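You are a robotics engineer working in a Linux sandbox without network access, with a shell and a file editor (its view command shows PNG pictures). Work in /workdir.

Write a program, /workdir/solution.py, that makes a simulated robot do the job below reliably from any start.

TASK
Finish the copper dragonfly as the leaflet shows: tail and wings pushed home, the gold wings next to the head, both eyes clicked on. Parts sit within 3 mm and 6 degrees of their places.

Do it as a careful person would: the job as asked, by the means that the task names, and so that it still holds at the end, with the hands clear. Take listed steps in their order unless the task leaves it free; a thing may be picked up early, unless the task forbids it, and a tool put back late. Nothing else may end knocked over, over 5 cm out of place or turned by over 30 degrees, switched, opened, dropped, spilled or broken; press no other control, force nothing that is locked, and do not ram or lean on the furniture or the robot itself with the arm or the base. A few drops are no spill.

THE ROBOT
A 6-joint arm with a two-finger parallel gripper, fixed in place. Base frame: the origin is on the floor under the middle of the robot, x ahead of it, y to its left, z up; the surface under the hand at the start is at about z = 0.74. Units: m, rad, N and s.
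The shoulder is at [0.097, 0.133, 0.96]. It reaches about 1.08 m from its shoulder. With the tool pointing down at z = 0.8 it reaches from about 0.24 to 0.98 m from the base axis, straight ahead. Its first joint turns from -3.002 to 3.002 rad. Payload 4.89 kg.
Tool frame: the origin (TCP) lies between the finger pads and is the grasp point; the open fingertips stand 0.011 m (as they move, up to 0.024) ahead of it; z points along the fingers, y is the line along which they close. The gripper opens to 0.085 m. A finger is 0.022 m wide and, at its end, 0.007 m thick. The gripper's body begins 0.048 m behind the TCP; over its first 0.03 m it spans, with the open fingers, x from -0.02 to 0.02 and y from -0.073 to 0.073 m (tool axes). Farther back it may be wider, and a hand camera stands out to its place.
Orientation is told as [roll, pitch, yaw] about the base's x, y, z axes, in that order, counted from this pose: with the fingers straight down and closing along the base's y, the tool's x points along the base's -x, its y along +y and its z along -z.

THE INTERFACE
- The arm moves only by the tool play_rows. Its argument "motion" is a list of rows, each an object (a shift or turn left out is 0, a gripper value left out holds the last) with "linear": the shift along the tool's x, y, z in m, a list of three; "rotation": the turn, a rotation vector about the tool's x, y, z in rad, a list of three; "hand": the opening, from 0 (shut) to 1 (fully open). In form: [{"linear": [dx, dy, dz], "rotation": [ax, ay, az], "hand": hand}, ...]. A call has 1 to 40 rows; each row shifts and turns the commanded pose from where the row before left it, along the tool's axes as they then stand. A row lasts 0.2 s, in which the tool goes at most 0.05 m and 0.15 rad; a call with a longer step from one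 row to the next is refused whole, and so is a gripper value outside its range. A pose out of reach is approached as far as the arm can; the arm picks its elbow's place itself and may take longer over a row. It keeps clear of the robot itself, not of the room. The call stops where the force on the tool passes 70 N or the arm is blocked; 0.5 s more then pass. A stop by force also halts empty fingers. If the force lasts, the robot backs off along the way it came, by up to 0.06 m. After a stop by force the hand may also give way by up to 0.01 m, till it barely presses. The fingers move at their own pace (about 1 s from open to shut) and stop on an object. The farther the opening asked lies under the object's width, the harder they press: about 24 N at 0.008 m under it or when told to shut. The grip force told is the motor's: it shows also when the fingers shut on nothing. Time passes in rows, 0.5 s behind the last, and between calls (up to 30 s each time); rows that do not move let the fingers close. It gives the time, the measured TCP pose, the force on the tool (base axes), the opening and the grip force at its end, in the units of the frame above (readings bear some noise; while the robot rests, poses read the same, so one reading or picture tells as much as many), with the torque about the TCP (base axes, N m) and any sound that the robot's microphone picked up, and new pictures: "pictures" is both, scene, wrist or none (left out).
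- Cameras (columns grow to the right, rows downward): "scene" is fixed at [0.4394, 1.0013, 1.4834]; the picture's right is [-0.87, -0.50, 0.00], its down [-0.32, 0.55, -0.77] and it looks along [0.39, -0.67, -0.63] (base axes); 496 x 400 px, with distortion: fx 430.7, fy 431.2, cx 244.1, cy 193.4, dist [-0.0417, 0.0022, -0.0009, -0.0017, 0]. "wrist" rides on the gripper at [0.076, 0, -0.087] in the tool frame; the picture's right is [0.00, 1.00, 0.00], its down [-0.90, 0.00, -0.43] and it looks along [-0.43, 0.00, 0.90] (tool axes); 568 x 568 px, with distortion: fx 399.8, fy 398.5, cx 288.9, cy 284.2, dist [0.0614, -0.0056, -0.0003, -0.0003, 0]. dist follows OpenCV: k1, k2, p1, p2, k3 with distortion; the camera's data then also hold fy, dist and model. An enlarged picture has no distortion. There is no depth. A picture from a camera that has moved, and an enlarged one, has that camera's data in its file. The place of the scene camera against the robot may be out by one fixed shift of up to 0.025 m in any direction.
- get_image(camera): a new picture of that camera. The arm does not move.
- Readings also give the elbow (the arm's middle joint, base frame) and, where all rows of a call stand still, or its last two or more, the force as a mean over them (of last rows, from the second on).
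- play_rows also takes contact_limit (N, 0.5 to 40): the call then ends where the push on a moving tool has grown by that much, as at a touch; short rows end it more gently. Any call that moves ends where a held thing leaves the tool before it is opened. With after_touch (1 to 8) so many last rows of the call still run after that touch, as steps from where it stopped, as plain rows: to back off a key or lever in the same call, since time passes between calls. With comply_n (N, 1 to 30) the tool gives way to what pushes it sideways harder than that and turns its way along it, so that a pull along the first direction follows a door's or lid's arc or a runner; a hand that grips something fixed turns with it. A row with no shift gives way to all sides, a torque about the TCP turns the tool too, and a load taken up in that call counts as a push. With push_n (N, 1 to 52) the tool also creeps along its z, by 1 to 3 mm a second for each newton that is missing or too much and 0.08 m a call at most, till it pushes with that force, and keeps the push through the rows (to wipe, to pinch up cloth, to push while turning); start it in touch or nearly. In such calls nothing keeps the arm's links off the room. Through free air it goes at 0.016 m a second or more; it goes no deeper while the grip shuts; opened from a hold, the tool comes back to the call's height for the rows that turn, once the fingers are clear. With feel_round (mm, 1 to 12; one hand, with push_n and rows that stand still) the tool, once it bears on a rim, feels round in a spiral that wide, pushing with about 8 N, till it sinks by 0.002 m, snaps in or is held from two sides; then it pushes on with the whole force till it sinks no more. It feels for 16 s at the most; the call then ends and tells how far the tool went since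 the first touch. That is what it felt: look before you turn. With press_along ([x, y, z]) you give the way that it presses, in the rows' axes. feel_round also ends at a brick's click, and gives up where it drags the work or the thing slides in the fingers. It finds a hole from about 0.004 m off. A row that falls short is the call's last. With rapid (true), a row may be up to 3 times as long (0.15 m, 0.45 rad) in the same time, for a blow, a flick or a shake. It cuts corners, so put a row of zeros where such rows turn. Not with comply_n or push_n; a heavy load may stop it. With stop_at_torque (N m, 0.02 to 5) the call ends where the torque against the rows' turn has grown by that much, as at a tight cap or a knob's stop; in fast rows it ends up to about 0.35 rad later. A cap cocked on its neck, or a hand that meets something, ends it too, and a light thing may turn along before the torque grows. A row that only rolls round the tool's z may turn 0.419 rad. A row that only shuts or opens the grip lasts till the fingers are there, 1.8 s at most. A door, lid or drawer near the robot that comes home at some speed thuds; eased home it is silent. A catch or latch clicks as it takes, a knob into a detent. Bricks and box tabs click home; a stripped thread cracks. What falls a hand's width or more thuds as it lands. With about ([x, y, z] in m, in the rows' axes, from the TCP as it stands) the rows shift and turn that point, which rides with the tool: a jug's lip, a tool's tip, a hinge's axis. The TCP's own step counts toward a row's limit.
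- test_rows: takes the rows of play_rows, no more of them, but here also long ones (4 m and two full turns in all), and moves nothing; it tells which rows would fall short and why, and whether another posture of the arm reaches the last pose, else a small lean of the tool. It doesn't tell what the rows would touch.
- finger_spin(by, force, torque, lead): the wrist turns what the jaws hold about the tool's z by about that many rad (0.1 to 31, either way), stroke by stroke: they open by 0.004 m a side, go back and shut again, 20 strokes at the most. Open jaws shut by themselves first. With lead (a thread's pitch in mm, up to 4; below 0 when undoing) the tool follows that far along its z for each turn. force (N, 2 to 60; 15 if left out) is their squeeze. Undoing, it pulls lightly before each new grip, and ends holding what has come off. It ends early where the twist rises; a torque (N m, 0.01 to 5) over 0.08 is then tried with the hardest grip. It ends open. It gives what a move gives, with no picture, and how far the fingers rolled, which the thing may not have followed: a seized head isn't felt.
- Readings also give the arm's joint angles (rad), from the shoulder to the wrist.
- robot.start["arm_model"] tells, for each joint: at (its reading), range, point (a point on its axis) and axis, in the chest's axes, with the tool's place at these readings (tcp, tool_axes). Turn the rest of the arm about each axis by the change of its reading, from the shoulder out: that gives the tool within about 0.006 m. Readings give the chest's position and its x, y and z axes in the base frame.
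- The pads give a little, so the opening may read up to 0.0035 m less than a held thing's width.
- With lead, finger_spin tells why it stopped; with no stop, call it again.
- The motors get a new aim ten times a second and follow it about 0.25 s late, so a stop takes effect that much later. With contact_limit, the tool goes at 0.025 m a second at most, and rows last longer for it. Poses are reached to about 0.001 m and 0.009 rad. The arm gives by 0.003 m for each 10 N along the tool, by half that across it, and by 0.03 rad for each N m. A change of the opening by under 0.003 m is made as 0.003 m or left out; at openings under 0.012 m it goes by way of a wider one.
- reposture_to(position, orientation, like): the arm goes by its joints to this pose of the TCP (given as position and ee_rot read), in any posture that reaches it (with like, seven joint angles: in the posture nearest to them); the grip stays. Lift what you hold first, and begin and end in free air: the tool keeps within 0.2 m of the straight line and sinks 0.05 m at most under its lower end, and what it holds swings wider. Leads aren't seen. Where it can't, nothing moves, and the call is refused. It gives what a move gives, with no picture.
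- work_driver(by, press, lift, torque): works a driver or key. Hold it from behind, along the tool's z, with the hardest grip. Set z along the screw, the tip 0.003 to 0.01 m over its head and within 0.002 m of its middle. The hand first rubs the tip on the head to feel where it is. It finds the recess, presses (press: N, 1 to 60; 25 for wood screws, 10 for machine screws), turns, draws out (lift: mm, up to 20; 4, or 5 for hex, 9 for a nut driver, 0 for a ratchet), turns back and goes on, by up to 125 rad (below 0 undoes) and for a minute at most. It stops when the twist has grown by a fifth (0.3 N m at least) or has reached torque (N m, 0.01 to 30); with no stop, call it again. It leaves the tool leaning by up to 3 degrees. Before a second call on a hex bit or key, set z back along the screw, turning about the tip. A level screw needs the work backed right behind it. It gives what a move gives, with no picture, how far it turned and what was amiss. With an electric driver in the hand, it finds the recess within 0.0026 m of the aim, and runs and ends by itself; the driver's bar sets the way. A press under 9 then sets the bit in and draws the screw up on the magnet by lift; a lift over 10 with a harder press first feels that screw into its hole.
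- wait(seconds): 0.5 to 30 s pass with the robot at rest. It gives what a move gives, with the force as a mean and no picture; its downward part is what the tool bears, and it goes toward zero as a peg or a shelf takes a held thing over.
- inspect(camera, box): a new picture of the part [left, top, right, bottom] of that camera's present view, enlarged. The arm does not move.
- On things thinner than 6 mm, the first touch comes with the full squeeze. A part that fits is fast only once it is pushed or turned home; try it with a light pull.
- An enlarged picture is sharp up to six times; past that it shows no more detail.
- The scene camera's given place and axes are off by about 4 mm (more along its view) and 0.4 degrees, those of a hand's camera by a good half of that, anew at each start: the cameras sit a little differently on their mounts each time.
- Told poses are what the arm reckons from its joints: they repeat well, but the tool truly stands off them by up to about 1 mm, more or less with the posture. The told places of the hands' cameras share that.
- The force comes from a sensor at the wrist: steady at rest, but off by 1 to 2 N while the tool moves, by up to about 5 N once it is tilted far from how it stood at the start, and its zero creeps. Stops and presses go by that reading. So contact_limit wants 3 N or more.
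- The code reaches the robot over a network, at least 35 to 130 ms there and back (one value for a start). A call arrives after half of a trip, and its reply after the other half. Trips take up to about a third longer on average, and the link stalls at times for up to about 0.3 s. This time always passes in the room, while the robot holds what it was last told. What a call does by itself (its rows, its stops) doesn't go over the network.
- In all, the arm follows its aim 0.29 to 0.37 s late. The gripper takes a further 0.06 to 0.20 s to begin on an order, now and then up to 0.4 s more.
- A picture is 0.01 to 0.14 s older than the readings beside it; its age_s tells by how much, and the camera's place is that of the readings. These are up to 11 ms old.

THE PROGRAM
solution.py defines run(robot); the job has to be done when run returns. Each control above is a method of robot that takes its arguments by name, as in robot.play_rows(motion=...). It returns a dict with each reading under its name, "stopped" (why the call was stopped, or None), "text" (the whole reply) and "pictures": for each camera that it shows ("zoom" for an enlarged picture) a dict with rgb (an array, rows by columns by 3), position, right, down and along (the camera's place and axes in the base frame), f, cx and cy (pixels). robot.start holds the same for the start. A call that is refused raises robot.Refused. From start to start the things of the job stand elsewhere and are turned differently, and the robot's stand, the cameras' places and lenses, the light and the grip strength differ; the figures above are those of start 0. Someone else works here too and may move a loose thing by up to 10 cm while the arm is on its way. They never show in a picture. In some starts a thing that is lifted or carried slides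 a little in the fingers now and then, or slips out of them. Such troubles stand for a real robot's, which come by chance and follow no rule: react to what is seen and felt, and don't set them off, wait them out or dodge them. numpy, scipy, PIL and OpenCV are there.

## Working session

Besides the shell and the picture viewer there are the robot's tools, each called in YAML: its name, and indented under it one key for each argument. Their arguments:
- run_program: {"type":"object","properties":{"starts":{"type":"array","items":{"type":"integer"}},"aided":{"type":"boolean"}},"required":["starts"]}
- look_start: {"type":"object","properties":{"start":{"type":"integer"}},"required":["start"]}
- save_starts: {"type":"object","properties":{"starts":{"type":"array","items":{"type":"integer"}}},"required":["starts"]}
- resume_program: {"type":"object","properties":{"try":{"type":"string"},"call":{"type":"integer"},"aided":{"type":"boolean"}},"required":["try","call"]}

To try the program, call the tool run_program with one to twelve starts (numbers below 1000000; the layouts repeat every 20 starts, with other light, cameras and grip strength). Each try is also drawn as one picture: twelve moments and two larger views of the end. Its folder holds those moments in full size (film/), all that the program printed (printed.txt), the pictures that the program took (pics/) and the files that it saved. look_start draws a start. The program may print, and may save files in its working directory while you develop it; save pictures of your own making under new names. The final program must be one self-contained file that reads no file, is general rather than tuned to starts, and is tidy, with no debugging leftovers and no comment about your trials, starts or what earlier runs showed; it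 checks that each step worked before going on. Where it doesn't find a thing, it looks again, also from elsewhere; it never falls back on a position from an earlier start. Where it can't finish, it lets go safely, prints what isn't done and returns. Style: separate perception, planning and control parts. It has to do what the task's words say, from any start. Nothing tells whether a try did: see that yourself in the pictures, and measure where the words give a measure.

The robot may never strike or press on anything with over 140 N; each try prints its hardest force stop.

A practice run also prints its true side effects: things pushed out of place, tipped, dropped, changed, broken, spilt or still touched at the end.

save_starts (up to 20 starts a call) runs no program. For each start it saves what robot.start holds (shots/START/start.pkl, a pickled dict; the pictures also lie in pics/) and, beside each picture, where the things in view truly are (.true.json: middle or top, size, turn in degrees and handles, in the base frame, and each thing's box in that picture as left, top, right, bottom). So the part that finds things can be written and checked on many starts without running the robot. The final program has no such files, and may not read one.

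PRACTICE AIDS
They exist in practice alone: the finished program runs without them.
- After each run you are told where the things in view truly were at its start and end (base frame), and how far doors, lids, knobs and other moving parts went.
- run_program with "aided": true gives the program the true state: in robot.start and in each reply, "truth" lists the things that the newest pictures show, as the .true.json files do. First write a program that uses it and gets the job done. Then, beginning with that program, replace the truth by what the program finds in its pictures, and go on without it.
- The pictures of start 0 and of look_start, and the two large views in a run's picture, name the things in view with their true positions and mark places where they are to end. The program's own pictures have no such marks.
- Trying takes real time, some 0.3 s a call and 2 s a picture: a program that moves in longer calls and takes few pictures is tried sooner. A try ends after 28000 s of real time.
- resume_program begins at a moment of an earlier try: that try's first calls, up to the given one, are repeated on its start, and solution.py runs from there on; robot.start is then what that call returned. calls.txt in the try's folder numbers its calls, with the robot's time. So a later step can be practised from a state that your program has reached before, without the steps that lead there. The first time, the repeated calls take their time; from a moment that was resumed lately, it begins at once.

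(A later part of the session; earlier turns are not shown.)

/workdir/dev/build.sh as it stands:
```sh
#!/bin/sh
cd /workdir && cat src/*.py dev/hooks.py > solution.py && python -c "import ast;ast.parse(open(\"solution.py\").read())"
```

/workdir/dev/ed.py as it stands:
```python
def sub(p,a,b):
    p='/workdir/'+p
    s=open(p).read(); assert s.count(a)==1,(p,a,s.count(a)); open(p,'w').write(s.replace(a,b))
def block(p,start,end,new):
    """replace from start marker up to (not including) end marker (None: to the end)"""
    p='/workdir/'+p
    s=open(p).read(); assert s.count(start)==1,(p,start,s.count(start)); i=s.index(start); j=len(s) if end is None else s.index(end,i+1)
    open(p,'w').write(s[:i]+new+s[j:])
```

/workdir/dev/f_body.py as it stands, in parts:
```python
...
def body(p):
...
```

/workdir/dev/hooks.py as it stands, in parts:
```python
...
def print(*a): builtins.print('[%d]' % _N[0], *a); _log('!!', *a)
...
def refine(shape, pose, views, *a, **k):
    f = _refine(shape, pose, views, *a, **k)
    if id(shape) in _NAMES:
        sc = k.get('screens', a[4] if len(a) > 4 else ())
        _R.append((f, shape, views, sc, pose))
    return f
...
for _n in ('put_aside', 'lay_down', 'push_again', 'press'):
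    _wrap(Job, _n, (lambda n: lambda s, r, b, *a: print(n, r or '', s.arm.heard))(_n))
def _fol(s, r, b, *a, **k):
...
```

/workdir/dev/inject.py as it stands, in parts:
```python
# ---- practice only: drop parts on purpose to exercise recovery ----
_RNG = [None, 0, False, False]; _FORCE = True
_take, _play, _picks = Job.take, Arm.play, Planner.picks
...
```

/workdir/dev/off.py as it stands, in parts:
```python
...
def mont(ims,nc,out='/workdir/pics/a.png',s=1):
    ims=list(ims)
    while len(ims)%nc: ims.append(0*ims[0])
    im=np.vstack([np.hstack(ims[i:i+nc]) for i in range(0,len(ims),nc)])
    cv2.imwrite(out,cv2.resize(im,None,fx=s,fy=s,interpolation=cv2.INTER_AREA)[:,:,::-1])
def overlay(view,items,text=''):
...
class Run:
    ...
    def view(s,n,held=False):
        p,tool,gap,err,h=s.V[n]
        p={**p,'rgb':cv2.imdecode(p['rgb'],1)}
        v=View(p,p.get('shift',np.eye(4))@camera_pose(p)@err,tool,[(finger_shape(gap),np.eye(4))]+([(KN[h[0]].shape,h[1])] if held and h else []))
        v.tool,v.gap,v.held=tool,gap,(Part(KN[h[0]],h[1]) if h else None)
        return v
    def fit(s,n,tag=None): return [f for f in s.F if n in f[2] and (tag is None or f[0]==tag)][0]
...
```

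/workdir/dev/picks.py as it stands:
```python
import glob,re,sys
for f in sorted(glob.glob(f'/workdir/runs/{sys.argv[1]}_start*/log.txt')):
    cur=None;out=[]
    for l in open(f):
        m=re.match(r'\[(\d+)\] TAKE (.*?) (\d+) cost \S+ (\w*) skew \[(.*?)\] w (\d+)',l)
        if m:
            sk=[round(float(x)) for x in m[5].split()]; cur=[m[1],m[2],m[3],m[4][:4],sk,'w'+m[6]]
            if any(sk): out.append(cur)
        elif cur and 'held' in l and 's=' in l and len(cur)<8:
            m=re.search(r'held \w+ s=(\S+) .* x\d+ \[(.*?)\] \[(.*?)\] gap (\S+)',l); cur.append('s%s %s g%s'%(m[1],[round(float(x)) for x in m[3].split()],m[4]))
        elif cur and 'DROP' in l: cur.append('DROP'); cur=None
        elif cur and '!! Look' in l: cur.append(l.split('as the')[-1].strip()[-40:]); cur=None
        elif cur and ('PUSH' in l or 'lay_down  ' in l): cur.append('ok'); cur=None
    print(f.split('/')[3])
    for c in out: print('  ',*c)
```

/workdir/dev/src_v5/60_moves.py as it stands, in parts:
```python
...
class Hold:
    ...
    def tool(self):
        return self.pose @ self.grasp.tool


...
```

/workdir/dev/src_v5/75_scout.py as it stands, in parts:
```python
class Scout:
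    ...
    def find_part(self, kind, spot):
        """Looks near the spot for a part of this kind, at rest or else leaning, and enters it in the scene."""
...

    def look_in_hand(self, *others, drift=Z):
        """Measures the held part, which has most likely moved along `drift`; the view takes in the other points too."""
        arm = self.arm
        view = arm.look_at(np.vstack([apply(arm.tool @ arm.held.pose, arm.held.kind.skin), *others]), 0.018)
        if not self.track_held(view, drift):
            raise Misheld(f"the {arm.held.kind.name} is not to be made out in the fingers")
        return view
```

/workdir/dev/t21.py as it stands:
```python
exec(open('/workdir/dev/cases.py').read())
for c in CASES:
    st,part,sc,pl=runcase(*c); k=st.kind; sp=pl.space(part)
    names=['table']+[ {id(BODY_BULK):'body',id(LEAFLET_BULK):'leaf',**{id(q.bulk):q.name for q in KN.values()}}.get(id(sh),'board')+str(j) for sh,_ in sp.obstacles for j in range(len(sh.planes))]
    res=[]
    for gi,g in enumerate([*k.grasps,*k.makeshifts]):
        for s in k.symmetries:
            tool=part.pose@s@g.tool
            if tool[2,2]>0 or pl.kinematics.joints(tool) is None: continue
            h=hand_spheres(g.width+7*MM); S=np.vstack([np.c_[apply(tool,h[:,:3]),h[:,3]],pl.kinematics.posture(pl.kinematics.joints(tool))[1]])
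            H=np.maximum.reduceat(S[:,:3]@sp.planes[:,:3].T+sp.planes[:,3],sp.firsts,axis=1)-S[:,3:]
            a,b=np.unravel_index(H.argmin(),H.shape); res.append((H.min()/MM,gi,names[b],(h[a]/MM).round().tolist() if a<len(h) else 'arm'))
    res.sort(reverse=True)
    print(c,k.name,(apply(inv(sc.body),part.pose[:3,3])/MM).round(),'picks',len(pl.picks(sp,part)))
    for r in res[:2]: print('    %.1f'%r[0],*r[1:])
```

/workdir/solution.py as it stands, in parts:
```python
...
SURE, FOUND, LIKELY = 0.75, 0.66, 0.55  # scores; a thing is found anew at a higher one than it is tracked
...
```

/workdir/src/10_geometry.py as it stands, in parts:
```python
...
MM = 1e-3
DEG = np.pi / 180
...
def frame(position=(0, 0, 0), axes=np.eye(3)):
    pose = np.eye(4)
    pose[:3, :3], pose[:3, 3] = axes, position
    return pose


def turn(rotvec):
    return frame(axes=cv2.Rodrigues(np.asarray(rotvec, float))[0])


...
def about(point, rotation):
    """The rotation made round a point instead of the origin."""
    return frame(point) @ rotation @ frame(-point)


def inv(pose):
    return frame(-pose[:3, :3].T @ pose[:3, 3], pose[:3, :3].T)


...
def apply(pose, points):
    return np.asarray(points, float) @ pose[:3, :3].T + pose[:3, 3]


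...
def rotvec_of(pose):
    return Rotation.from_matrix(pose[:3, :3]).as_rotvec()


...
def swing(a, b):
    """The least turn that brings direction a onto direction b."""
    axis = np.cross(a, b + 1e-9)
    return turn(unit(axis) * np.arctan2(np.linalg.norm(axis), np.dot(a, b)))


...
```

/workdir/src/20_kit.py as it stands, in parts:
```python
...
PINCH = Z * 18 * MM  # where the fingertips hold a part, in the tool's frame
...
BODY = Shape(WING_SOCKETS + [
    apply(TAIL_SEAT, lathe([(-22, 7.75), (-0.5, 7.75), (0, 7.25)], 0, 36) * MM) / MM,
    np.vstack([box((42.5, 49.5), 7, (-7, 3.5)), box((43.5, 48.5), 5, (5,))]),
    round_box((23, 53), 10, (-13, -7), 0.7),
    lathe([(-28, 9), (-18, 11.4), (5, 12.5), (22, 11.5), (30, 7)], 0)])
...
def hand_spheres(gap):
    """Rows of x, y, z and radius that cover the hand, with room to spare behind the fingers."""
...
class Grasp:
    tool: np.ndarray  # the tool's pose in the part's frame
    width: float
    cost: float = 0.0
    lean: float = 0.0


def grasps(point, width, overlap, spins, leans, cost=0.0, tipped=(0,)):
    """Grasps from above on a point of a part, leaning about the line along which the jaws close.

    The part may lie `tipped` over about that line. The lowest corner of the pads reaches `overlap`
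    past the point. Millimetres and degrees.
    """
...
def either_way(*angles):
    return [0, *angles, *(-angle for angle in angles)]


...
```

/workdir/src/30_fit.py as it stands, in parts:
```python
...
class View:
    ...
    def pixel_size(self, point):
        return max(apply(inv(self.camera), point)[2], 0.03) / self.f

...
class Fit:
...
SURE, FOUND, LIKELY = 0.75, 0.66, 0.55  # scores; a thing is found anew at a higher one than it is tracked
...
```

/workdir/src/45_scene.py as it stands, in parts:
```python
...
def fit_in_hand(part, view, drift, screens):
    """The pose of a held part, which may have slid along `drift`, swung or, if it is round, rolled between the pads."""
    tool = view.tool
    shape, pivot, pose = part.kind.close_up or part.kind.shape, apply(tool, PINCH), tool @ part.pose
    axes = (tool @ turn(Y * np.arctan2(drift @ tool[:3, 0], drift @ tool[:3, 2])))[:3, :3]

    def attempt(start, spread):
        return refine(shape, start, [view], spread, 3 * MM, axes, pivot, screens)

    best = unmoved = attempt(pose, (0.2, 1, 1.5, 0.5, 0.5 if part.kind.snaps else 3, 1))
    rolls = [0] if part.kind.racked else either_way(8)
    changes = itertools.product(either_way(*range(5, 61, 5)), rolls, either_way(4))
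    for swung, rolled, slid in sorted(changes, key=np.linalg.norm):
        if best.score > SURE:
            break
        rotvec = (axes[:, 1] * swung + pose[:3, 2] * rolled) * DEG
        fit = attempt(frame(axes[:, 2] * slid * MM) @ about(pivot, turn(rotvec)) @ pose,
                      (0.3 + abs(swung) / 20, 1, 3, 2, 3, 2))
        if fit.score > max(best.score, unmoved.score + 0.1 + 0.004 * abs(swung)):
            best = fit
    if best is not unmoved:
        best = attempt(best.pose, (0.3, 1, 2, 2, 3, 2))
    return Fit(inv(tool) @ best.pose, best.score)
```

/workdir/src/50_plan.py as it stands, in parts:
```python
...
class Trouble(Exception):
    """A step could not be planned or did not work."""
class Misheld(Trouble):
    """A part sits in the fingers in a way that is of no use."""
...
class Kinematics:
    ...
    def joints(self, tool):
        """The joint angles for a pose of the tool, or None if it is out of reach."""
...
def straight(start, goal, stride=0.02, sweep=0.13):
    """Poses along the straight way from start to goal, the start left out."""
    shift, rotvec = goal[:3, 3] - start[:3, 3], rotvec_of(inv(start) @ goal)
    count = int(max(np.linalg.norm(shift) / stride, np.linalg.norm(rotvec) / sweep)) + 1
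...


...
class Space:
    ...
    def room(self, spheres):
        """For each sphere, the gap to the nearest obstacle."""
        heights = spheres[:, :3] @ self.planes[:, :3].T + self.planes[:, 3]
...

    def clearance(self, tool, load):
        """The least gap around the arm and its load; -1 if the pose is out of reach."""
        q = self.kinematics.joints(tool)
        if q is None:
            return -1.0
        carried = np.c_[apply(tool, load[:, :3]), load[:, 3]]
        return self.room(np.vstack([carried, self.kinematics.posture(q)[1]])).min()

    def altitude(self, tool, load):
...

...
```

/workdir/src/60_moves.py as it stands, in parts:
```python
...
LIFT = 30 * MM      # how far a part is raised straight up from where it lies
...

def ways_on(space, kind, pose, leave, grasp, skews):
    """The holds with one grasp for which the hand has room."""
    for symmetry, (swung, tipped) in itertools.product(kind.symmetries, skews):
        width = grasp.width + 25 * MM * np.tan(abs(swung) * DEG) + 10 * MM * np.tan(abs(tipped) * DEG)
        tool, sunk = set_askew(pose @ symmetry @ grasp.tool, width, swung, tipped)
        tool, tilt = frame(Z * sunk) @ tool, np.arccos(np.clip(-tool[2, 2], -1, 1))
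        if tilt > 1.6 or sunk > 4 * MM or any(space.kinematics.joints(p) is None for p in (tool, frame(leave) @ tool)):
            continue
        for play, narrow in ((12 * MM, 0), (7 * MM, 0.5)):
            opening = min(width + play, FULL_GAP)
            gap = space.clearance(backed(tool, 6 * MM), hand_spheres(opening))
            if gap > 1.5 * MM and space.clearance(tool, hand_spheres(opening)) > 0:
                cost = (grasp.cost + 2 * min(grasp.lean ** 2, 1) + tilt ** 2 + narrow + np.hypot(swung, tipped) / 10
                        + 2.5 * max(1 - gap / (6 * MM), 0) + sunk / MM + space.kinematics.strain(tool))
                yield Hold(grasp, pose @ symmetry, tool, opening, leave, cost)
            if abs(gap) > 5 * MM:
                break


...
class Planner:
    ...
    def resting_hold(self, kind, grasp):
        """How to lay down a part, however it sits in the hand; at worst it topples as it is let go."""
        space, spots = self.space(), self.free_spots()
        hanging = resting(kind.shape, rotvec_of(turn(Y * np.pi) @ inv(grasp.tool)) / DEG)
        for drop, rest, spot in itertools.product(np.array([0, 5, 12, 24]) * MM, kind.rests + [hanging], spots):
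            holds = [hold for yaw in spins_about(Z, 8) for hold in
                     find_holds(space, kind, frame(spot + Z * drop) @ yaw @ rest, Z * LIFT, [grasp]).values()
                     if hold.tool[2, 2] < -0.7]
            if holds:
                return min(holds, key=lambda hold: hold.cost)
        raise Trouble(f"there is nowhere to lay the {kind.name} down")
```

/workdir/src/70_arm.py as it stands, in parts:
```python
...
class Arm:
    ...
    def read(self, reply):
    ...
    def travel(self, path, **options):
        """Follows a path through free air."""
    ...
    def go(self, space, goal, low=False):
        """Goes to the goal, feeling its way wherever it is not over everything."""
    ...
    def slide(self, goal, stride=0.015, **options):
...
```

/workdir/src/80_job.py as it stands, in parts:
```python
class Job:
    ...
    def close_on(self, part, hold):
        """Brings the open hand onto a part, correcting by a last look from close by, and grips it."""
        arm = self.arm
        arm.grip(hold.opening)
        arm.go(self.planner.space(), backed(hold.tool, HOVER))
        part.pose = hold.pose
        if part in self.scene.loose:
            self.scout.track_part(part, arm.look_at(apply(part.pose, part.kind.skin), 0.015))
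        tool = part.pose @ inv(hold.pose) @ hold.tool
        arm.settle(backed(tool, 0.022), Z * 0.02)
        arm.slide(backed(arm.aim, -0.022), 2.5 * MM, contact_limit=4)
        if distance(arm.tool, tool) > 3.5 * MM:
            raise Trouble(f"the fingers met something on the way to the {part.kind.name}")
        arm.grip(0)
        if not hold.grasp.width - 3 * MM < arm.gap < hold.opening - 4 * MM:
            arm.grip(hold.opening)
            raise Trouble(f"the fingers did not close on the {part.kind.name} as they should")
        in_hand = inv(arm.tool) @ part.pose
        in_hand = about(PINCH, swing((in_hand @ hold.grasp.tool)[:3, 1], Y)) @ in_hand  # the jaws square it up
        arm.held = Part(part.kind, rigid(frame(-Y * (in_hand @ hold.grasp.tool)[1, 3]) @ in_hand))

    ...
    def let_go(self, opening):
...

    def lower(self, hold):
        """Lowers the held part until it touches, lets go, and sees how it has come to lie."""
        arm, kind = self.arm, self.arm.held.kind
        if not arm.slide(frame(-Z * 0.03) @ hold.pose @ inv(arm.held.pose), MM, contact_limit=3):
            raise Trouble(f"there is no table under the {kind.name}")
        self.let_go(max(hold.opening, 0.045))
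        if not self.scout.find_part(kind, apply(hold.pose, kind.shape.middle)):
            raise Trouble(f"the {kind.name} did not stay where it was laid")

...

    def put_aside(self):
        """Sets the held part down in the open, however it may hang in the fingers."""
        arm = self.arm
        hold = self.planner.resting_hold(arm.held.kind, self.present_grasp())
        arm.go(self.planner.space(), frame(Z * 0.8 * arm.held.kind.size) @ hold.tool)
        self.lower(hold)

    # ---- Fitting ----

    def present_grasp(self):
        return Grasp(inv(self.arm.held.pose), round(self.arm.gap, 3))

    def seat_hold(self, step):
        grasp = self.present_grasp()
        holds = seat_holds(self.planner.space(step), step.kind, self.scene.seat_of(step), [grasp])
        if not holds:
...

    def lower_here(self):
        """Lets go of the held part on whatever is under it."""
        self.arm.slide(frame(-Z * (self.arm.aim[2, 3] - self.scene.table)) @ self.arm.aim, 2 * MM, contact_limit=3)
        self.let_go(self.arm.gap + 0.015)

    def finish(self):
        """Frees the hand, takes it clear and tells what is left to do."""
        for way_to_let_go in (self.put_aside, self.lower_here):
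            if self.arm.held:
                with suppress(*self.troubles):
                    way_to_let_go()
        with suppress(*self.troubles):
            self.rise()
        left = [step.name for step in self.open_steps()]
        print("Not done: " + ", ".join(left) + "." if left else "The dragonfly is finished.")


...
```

View /workdir/pics/a.png

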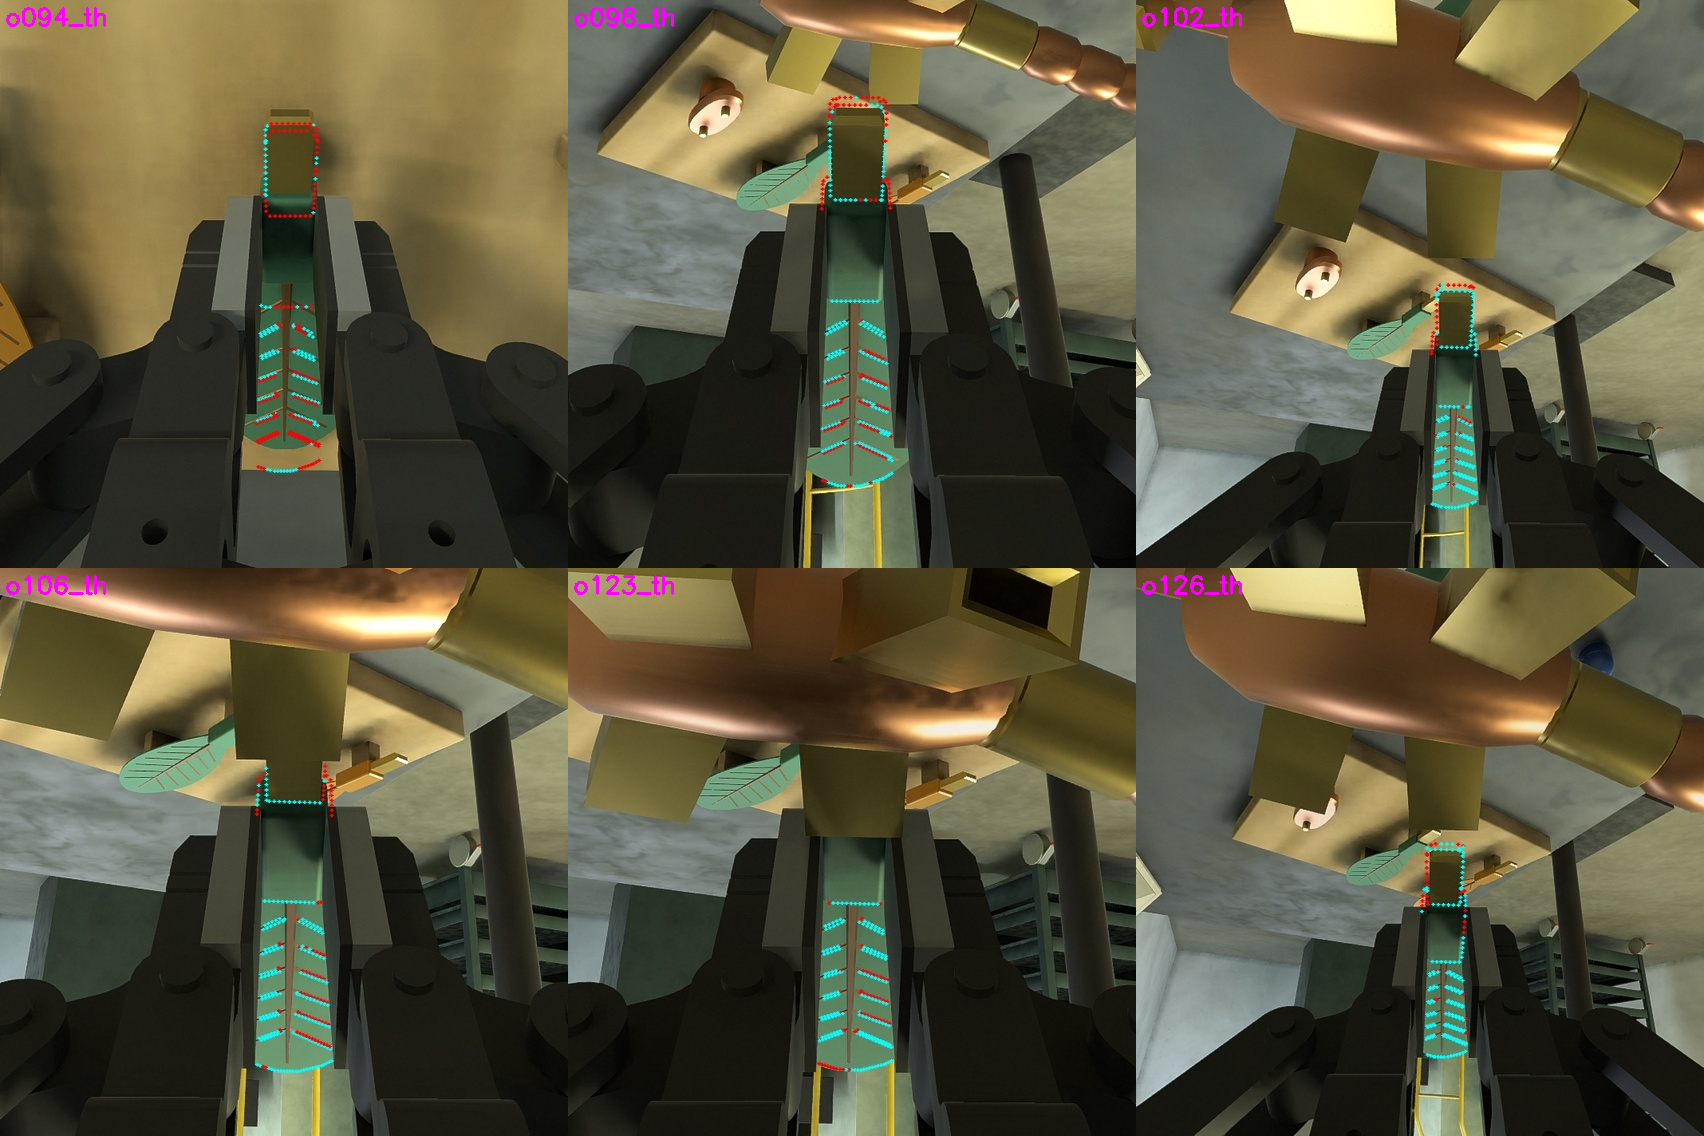

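```bash
cd /workdir && cat > dev/t23.py <<'E'
exec(open('/workdir/dev/off.py').read())
R=Run(sys.argv[1]); ns=[int(a) for a in sys.argv[2:]]; p0=R.view(ns[0]).held; ims=[]
for n in ns:
    v=R.view(n); tool=v.tool; sh=p0.kind.close_up or p0.kind.shape; piv=apply(tool,PINCH); res=[]
    for sw,dz,dx in itertools.product(range(-10,31,5),(-4,0,4,8,12),(-3,0,3)):
        f=refine(sh,tool@frame((dx*MM,0,dz*MM))@about(PINCH,turn(Y*sw*DEG))@p0.pose,[v],(3,1,3,2,3,2),3*MM,tool[:3,:3],piv)
        d=inv(tool)@f.pose@inv(p0.pose); res.append((f.score,(apply(d,PINCH)-PINCH)/MM,rotvec_of(d)/DEG,f))
    res.sort(key=lambda r:-r[0]); print(n,'g in tool',-tool[2,:3])
    for r in res[:4]: print('  %.2f'%r[0],r[1],r[2])
    ims.append(overlay(v,[(sh,res[0][3].pose)]))
mont(ims,len(ims))
E
OMP_NUM_THREADS=1 python dev/t23.py 028_start3 94 98 102
```

```text
94 g in tool [-0.    0.01  1.  ]
  0.90 [-1.41  0.36 15.58] [-0.69 13.67  0.1 ]
  0.88 [-1.63  0.29 15.87] [-0.16 13.68  0.12]
  0.88 [ 1.03  0.26 12.6 ] [-0.32 14.23  0.11]
  0.88 [ 1.49  0.27 11.94] [-0.51 14.27  0.12]
98 g in tool [ 0.53 -0.01  0.85]
  0.83 [-1.75 -0.06 14.91] [-0.19 14.43  0.09]
  0.83 [ 0.87 -0.03 12.1 ] [-0.79 14.44  0.15]
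  0.83 [-1.52 -0.07 14.59] [-0.11 14.46  0.06]
  0.77 [ 0.21 -0.1  13.03] [-0.3  14.28  0.19]
102 g in tool [0.54 0.   0.84]
  0.86 [-0.34 -0.07 15.13] [-1.01 19.08  0.63]
  0.84 [ 3.65 -0.44  9.92] [-0.43 19.97  0.4 ]
  0.84 [ 1.79  0.23 13.49] [-0.51 19.32 -0.44]
  0.68 [5.37 0.3  5.18] [-0.73 22.78  0.54]
```

```bash
cd /workdir && cat > /tmp/e.py <<'E'
exec(open('dev/ed.py').read())
sub('src/45_scene.py','rolls, either_way(4))','rolls, range(-4, 17, 4))')
p='src/60_moves.py'
sub(p,'if hold.tool[2, 2] < -0.7]','if hold.tool[2, 2] < -0.4]')
sub(p,'''def ways_on(space, kind, pose, leave, grasp, skews):
    """The holds with one grasp for which the hand has room."""
    for symmetry, (swung, tipped) in itertools.product(kind.symmetries, skews):
''','''def ways_on(space, kind, pose, leave, grasp, skews):
    """The holds with one grasp for which the hand has room, and the part too as the jaws square it up."""
    skews = [skew for skew in skews if grasp.squares_up or abs(skew[0]) < 20]
    leeway = min(space.room_for(kind, pose), 0) - 5 * MM
    for symmetry, (swung, tipped) in itertools.product(kind.symmetries, skews):
''')
sub(p,'''        if tilt > 1.6 or sunk > 4 * MM or any(space.kinematics.joints(p) is None for p in (tool, frame(leave) @ tool)):
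            continue
''','''        if (tilt > 1.6 or sunk > 4 * MM or any(space.kinematics.joints(p) is None for p in (tool, frame(leave) @ tool))
                or swung and space.room_for(kind, tool @ inv(grasp.tool)) < leeway):
            continue
''')
sub('src/50_plan.py','''    def clearance(self, tool, load):''','''    def room_for(self, kind, pose):
        return self.room(np.c_[apply(pose, kind.skin), np.zeros(len(kind.skin))]).min()

    def clearance(self, tool, load):''')
sub('src/20_kit.py','''    lean: float = 0.0

''','''    lean: float = 0.0

    @property
    def squares_up(self):
        """Whether jaws that meet the part askew turn it into line with them."""
        return self.width < 25 * MM

''')
p='src/80_job.py'
sub(p,'''        in_hand = about(PINCH, swing((in_hand @ hold.grasp.tool)[:3, 1], Y)) @ in_hand  # the jaws square it up
''','''        if hold.grasp.squares_up:
            in_hand = about(PINCH, swing((in_hand @ hold.grasp.tool)[:3, 1], Y)) @ in_hand
''')
sub(p,'frame(-Y * (in_hand @ hold.grasp.tool)[1, 3])','frame(-Y * apply(in_hand @ hold.grasp.tool, PINCH))')
block(p,'    def lower(self, hold):','    # ---- Fitting','''    def lower(self, free_way=0.0):
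        """Lowers the held part until it or the hand touches, the first stretch briskly, and lets go."""
        arm = self.arm
        floor = frame(-Z * (self.planner.space().altitude(arm.aim, hand_spheres(round(arm.gap, 3))) + 0.012)) @ arm.aim
        if not (arm.slide(frame(-Z * free_way) @ arm.aim, 0.005, contact_limit=5) or arm.slide(floor, MM, contact_limit=3)):
            raise Trouble(f"there is no table under the {arm.held.kind.name}")
        self.let_go(max(arm.gap + 0.012, 0.045))

    def set_down(self, hold, free_way=0.0):
        """Lowers the held part onto the table and sees how it has come to lie."""
        kind = self.arm.held.kind
        self.lower(free_way)
        if not self.scout.find_part(kind, apply(hold.pose, kind.shape.middle)):
            raise Trouble(f"the {kind.name} did not stay where it was laid")

    def lay_down(self, hold):
        """Sets the held part down as planned, allowing for how it really sits in the fingers."""
        arm, space = self.arm, self.planner.space()
        above = frame(Z * LIFT) @ hold.pose
        if space.clearance(above @ inv(arm.held.pose), arm.load) <= 0:
            raise Misheld(f"the {arm.held.kind.name} has turned in the fingers")
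        arm.go(space, above @ inv(arm.held.pose), low=True)
        self.scout.look_in_hand()
        arm.travel(straight(arm.aim, above @ inv(arm.held.pose), 0.005), contact_limit=5)
        self.set_down(hold, LIFT - 8 * MM)

    def put_aside(self):
        """Sets the held part down in the open, however it may hang in the fingers."""
        arm = self.arm
        hold = self.planner.resting_hold(arm.held.kind, self.present_grasp())
        arm.go(self.planner.space(), frame(Z * 0.8 * arm.held.kind.size) @ hold.tool)
        self.set_down(hold)

''')
block(p,'    def lower_here(self):','    def finish(self):','')
sub(p,'(self.put_aside, self.lower_here)','(self.put_aside, self.lower)')
E
python /tmp/e.py; cat dev/t17.py | head -30; f(){ grep "^\[\($2\)\]" runs/028_start$1/log.txt | grep -v "survey\|fitted\|body\|miss" | cut -c1-150; echo; }; f 7 '29[0-9]\|59[0-9]\|61[0-9]'; f 18 '63[5-9]\|64[0-9]\|66[0-5]'
```

```text
exec(open('/workdir/dev/off.py').read())
import re
def carries(prefixes):
    for d in sorted(sum([glob.glob(f'runs/{p}_start*') for p in prefixes],[])):
        R=Run(d[5:]); cur=None; out=[]
        for l in open(d+'/log.txt'):
            n=int(l[1:l.index(']')])
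            if 'TAKE' in l: cur=[]; out.append((l.split('TAKE')[1].split('cost')[0].strip(),cur))
            elif '   held ' in l and cur is not None: cur.append(n)
            elif 'PUSH' in l or 'stop:' in l:
                if cur and cur[-1]==n: cur.pop()
                cur=None if cur else cur
        for tag,ns in out:
            if ns: yield d[5:],R,tag,ns
if sys.argv[0].endswith('t17.py'):
  S={}
  for name,R,tag,ns in carries(sys.argv[1:]):
    k=KN[R.V[ns[0]][4][0]]; p0=R.V[ns[0]][4][1]; row=[]
    for n in (ns[0],ns[-1]):
        p=inv(R.V[n][1])@R.fit(n,'th')[4]; c=k.lead if k.racked else k.shape.middle
        d=apply(p,c)-apply(p0,c); ray=unit(apply(p0,c)-(0.076,0,-.087))
        row+=[d@ray/MM,d[1]/MM,d@np.cross(Y,ray)/MM,rotvec_of(p@inv(p0))[1]/DEG]
    S.setdefault(k.name,[]).append((row,name,tag))
  for k,v in S.items():
    a=np.array([r[0] for r in v]); print(k,len(a),'(ray,y,up,swing) first|last\n  med',np.median(a,0),'\n  mad',1.48*np.median(abs(a-np.median(a,0)),0))
    for r in sorted(v,key=lambda r:-abs(r[0][4]))[:3]+sorted(v,key=lambda r:-abs(r[0][6]))[:3]: print('     ',np.round(r[0],1),r[1],r[2])
[296] TAKE head 51 cost 15.3 stopover skew [ -5.9  -0.  -12.7] w 49
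[298]   part head TROUBLE s=0.14 n=[300] x1 [0. 0. 0.] [0. 0. 0.]
[298] !! Looking again, as the head is not where it was.
[590] find_part head True s=0.89 n=[201, 221] x7 [ 760.  -234.5  752.9] [ 759.8 -232.4  752.3] z [0.1, 0.99, 0.05]
[590] !! lay_down  heard: thudheard: thudheard: thudheard: thud
[590] TAKE head 43 cost 5.3  skew [0. 0. 0.] w 49
[592]   part head  s=0.92 n=[260] x1 [ 0.1  0.2 -0.4] [ 0.3  0.1 -0. ]
[596]   part head TROUBLE s=0.09 n=[322] x1 [0. 0. 0.] [0. 0. 0.]
[596] !! Looking again, as the head is not where it was.
[616] find_part head True s=0.89 n=[189, 205] x7 [ 797.6 -194.5  756.1] [ 798.8 -194.5  752.8] z [-0.1, 0.99, 0.05]
[618] TAKE head 43 cost 6.1  skew [0. 0. 0.] w 49

[637] find_part eye True s=0.94 n=[68] x7 [740.  155.9 750.6] [738.6 161.9 747.5] z [-0.0, 0.0, 1.0]
[637] !! lay_down  heard: snapheard: thud
[637] TAKE eye 1 cost 0.5  skew [0. 0. 0.] w 17
[639]   part eye  s=0.93 n=[83] x1 [ 0.1 -0.8  0. ] [-0.  -0.1  0. ]
[643]   part eye TROUBLE s=0.22 n=[128] x1 [0. 0. 0.] [0. 0. 0.]
[643] !! Looking again, as the eye is not where it was.
[663] find_part eye True s=1.00 n=[66] x7 [748.7 257.6 754.2] [756.8 255.5 747.5] z [0.0, -0.0, 1.0]
```

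```bash
cd /workdir && cat > dev/t24.py <<'E'
exec(open('/workdir/dev/off.py').read())
import re
for d in sorted(sum([glob.glob(f'runs/{p}_start*') for p in sys.argv[1:]],[])):
    R=Run(d[5:]); L=open(d+'/log.txt').read()
    for m in re.finditer(r'\[(\d+)\]   held \w+ s=(\S+) n=\S+ x(\d+)',L):
        n=int(m[1])
        if int(m[3])==1 or f'[{n}] PUSH' in L: continue
        v=R.view(n); body=[f for f in R.F if f[0]=='tb' and f[2][0]<n]; t0=time.time()
        f=fit_in_hand(v.held,v,Z,[(BODY,body[-1][4])] if body else []); old=inv(v.tool)@R.fit(n,'th')[4]
        def D(p): d=p@inv(v.held.pose); return '%s %.0f'%(((apply(d,PINCH)-PINCH)/MM).round(1),rotvec_of(d)[1]/DEG)
        if np.linalg.norm(apply(f.pose@inv(v.held.pose),PINCH)-PINCH)>3*MM: print(d[5:],n,v.held.kind.name,'old',m[2],D(old),'new %.2f'%f.score,D(f.pose),'%.0fs'%(time.time()-t0),flush=True)
E
export OMP_NUM_THREADS=1; python dev/t24.py 025 026 > /tmp/a.txt & python dev/t24.py 027 028 > /tmp/b.txt; wait; cat /tmp/a.txt /tmp/b.txt
```

```text
025_start20 166 green wing old 0.95 [-1.9 -0.1  9.3] 1 new 0.94 [-1.5 -0.1  8.8] 1 0s
025_start27 65 tail old 0.58 [-0.3  0.2  5.3] 4 new 0.58 [-0.2  0.1  5.2] 4 12s
028_start3 94 green wing old 0.52 [-0.3  0.2  6.1] 14 new 0.52 [-0.3  0.2  6.1] 14 12s
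028_start3 98 green wing old 0.81 [ 2.4 -0.5  4. ] 1 new 0.81 [ 2.4 -0.5  4. ] 1 0s
028_start7 159 green wing old 0.87 [-0.1 -0.   7.1] 13 new 0.85 [-0.2  0.   7.2] 13 3s
```

```bash
cd /workdir && cat > /tmp/e.py <<'E'
exec(open('dev/ed.py').read())
p='src/45_scene.py'
block(p,'    tool = view.tool\n    shape, pivot','    return Fit(inv(tool)','''    tool, kind = view.tool, part.kind
    pivot, pose = apply(tool, PINCH), tool @ part.pose
    axes = (tool @ turn(Y * np.arctan2(drift @ tool[:3, 0], drift @ tool[:3, 2])))[:3, :3]

    def attempt(start, spread, shape=kind.close_up or kind.shape):
        return refine(shape, start, [view], spread, 3 * MM, axes, pivot, screens)

    best = unmoved = attempt(pose, (0.2, 1, 1.5, 0.5, 0.5 if kind.snaps else 3, 1))
    changes = itertools.product(either_way(*range(5, 61, 5)), [0] if kind.racked else either_way(8), range(-4, 17, 4))
    for swung, rolled, slid in sorted(changes, key=np.linalg.norm):
        if best.score > SURE:
            break
        rotvec = (axes[:, 1] * swung + pose[:3, 2] * rolled) * DEG
        fit = attempt(frame(axes[:, 2] * slid * MM) @ about(pivot, turn(rotvec)) @ pose,
                      (0.3 + abs(swung) / 20, 1, 3, 2, 3, 2), kind.shape)
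        if fit.score > 0.4:
            fit = attempt(fit.pose, (0.3, 1, 2, 2, 3, 2))
        if fit.score > max(best.score, unmoved.score + 0.1 + 0.004 * np.hypot(swung, slid)):
            best = fit
''')
E
python /tmp/e.py; export OMP_NUM_THREADS=1; python dev/t24.py 025 026 > /tmp/a.txt & python dev/t24.py 027 028 > /tmp/b.txt; wait; cat /tmp/a.txt /tmp/b.txt; python dev/t23.py 025_start27 65
```

```text
025_start20 166 green wing old 0.95 [-1.9 -0.1  9.3] 1 new 0.94 [-2.1 -0.1  9.6] 1 1s
028_start3 94 green wing old 0.52 [-0.3  0.2  6.1] 14 new 0.54 [0.4 0.4 6.4] 14 13s
028_start3 98 green wing old 0.81 [ 2.4 -0.5  4. ] 1 new 0.78 [ 2.4 -0.7  3.9] 1 0s
028_start7 159 green wing old 0.87 [-0.1 -0.   7.1] 13 new 0.87 [0.5 0.1 6.3] 13 3s
65 g in tool [-0.01 -0.05  1.  ]
  0.91 [-0.22 -0.16  8.59] [ 0.1   8.3  -0.09]
  0.90 [ 0.42 -0.16  7.73] [ 0.24  8.35 -0.12]
  0.90 [-0.25 -0.16  8.64] [ 0.24  8.33 -0.12]
  0.90 [ 0.65 -0.15  7.41] [ 0.22  8.33 -0.11]
```

```bash
cd /workdir && cat > dev/t25.py <<'E'
exec(open('/workdir/dev/off.py').read())
for name,n,sws in (('028_start3',94,(10,12.5,15,20)),('025_start27',65,(5,7.5,10))):
  R=Run(name); v=R.view(n); p0=v.held; tool=v.tool; piv=apply(tool,PINCH); print(v.pixel_size(piv)/MM)
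  for reach in (3,6):
    for sw in sws:
      o=[]
      for dz in (4,8,12,16):
        f=refine(p0.kind.shape,tool@frame((0,0,dz*MM))@about(PINCH,turn(Y*sw*DEG))@p0.pose,[v],(0.3+sw/20,1,3,2,3,2),reach*MM,tool[:3,:3],piv)
        d=inv(tool)@f.pose@inv(p0.pose); o.append('%.2f z%.1f %.1fd'%(f.score,(apply(d,PINCH)-PINCH)[2]/MM,rotvec_of(d)[1]/DEG))
      print(reach,sw,' | '.join(o))
E
OMP_NUM_THREADS=1 python dev/t25.py
```

```text
0.20270965221571427
3 10 0.47 z7.4 13.3d | 0.62 z8.9 9.1d | 0.63 z12.9 10.7d | 0.66 z13.3 10.6d
3 12.5 0.45 z5.8 14.3d | 0.46 z7.8 13.3d | 0.63 z13.4 10.7d | 0.82 z13.4 14.1d
3 15 0.43 z6.2 14.2d | 0.67 z11.3 15.2d | 0.86 z13.1 14.4d | 0.87 z13.6 14.4d
3 20 0.50 z5.4 18.0d | 0.56 z11.0 20.0d | 0.54 z14.1 20.3d | 0.69 z15.9 20.4d
6 10 0.49 z6.9 13.6d | 0.63 z10.7 11.7d | 0.62 z12.9 10.7d | 0.65 z13.3 10.6d
6 12.5 0.44 z7.0 13.6d | 0.44 z7.4 13.6d | 0.63 z13.3 10.7d | 0.83 z13.4 14.1d
6 15 0.45 z6.6 13.8d | 0.68 z11.4 15.2d | 0.86 z13.1 14.4d | 0.75 z14.2 14.0d
6 20 0.56 z5.7 17.7d | 0.57 z8.3 16.9d | 0.54 z12.0 21.7d | 0.69 z15.9 20.3d
0.23413462913992505
3 5 0.57 z5.1 4.3d | 0.90 z7.7 8.3d | 0.91 z7.6 8.3d | 0.53 z18.0 4.7d
3 7.5 0.60 z5.2 4.3d | 0.91 z8.0 8.3d | 0.92 z8.2 8.3d | 0.52 z18.7 4.6d
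3 10 0.52 z3.7 10.6d | 0.90 z8.2 8.4d | 0.89 z8.5 8.3d | 0.61 z12.2 13.8d
6 5 0.59 z5.0 4.3d | 0.90 z7.7 8.3d | 0.90 z7.6 8.3d | 0.91 z7.6 8.3d
6 7.5 0.90 z7.8 8.3d | 0.89 z8.0 8.3d | 0.91 z8.2 8.3d | 0.59 z14.0 9.2d
6 10 0.89 z7.8 8.3d | 0.91 z8.2 8.4d | 0.90 z8.5 8.3d | 0.53 z11.2 12.4d
```

```bash
cd /workdir && sed -i 's/def look_in_hand(self, \*others, drift=Z)/def look_in_hand(self, *others, drift=-Z)/' src/75_scout.py && sed -i 's/fit_in_hand(v.held,v,Z/fit_in_hand(v.held,v,-Z/' dev/t24.py; export OMP_NUM_THREADS=1; python dev/t24.py 021 025 026 > /tmp/a.txt & python dev/t24.py 027 028 > /tmp/b.txt; wait; cat /tmp/a.txt /tmp/b.txt; grep -n "drift" src/*.py
```

```text
021_start14 116 green wing old 0.58 [-0.2  0.4 -3.7] -31 new 0.93 [-0.3  0.6  9.5] -0 1s
021_start14 119 green wing old 0.91 [-0.3 -0.7  9.7] -1 new 0.88 [ 2.2 -0.7  6.6] -1 0s
025_start20 166 green wing old 0.95 [-1.9 -0.1  9.3] 1 new 0.94 [-2.1 -0.1  9.6] 1 1s
025_start27 65 tail old 0.58 [-0.3  0.2  5.3] 4 new 0.89 [ 0.4 -0.2  7.7] 8 2s
028_start2 525 eye old 0.70 [-0.5 -0.8 -0.5] 12 new 0.82 [-3.  -0.8  4.8] 22 6s
028_start3 94 green wing old 0.52 [-0.3  0.2  6.1] 14 new 0.87 [-0.7  0.2 14.6] 14 4s
028_start3 98 green wing old 0.81 [ 2.4 -0.5  4. ] 1 new 0.80 [ 2.4 -0.6  4. ] 1 0s
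028_start3 404 gold wing old 0.49 [-1.7 -0.4  4.7] 58 new 0.53 [ 1.  -0.2 15. ] -21 12s
028_start7 159 green wing old 0.87 [-0.1 -0.   7.1] 13 new 0.86 [ 0.8 -0.   6.5] 13 2s
src/45_scene.py:122:def fit_in_hand(part, view, drift, screens):
src/45_scene.py:123:    """The pose of a held part, which may have slid along `drift`, swung or, if it is round, rolled between the pads."""
src/45_scene.py:126:    axes = (tool @ turn(Y * np.arctan2(drift @ tool[:3, 0], drift @ tool[:3, 2])))[:3, :3]
src/75_scout.py:190:    def track_held(self, view, drift):
src/75_scout.py:194:        fit = fit_in_hand(arm.held, bare, drift, [(BODY, self.scene.body)])
src/75_scout.py:200:    def look_in_hand(self, *others, drift=-Z):
src/75_scout.py:201:        """Measures the held part, which has most likely moved along `drift`; the view takes in the other points too."""
src/75_scout.py:204:        if not self.track_held(view, drift):
src/80_job.py:105:            self.scout.look_in_hand(drift=axis)
```

```bash
cd /workdir && python - <<'E'
exec(open('dev/ed.py').read())
sub('src/45_scene.py','max(best.score, unmoved.score + 0.1','max(best.score, FOUND, unmoved.score + 0.1')
sub('dev/hooks.py',"lambda s, r, b, *a: print(n, r or '', s.arm.heard)","lambda s, r, b, *a: (_log if n == 'lay_down' else print)(n, r or '', '')")
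sub('dev/inject.py','_FORCE = True','_FORCE = False')
E
cat src/*.py dev/hooks.py dev/inject.py > solution.py; OMP_NUM_THREADS=1 python dev/t21.py | grep picks
```

```text
('027_start2', 2, 4) gold wing [  95.   64. -135.] picks 1
('027_start3', 3, 2) green wing [  53.  114. -134.] picks 13
('027_start6', 6, 4) gold wing [ -88.  -15. -120.] picks 0
('027_start10', 10, 0) tail [ 396.  269. -131.] picks 0
('027_start13', 13, 6) eye [ 106.  -55. -133.] picks 4
('027_start13', 13, 6, -2) eye [ -71.  168. -132.] picks 1
('027_start16', 16, 5) head [  77.   81. -129.] picks 3
('027_start18', 18, 1) green wing [ -94.  161. -116.] picks 16
('027_start19', 19, 5) head [-120.   60. -129.] picks 0
```

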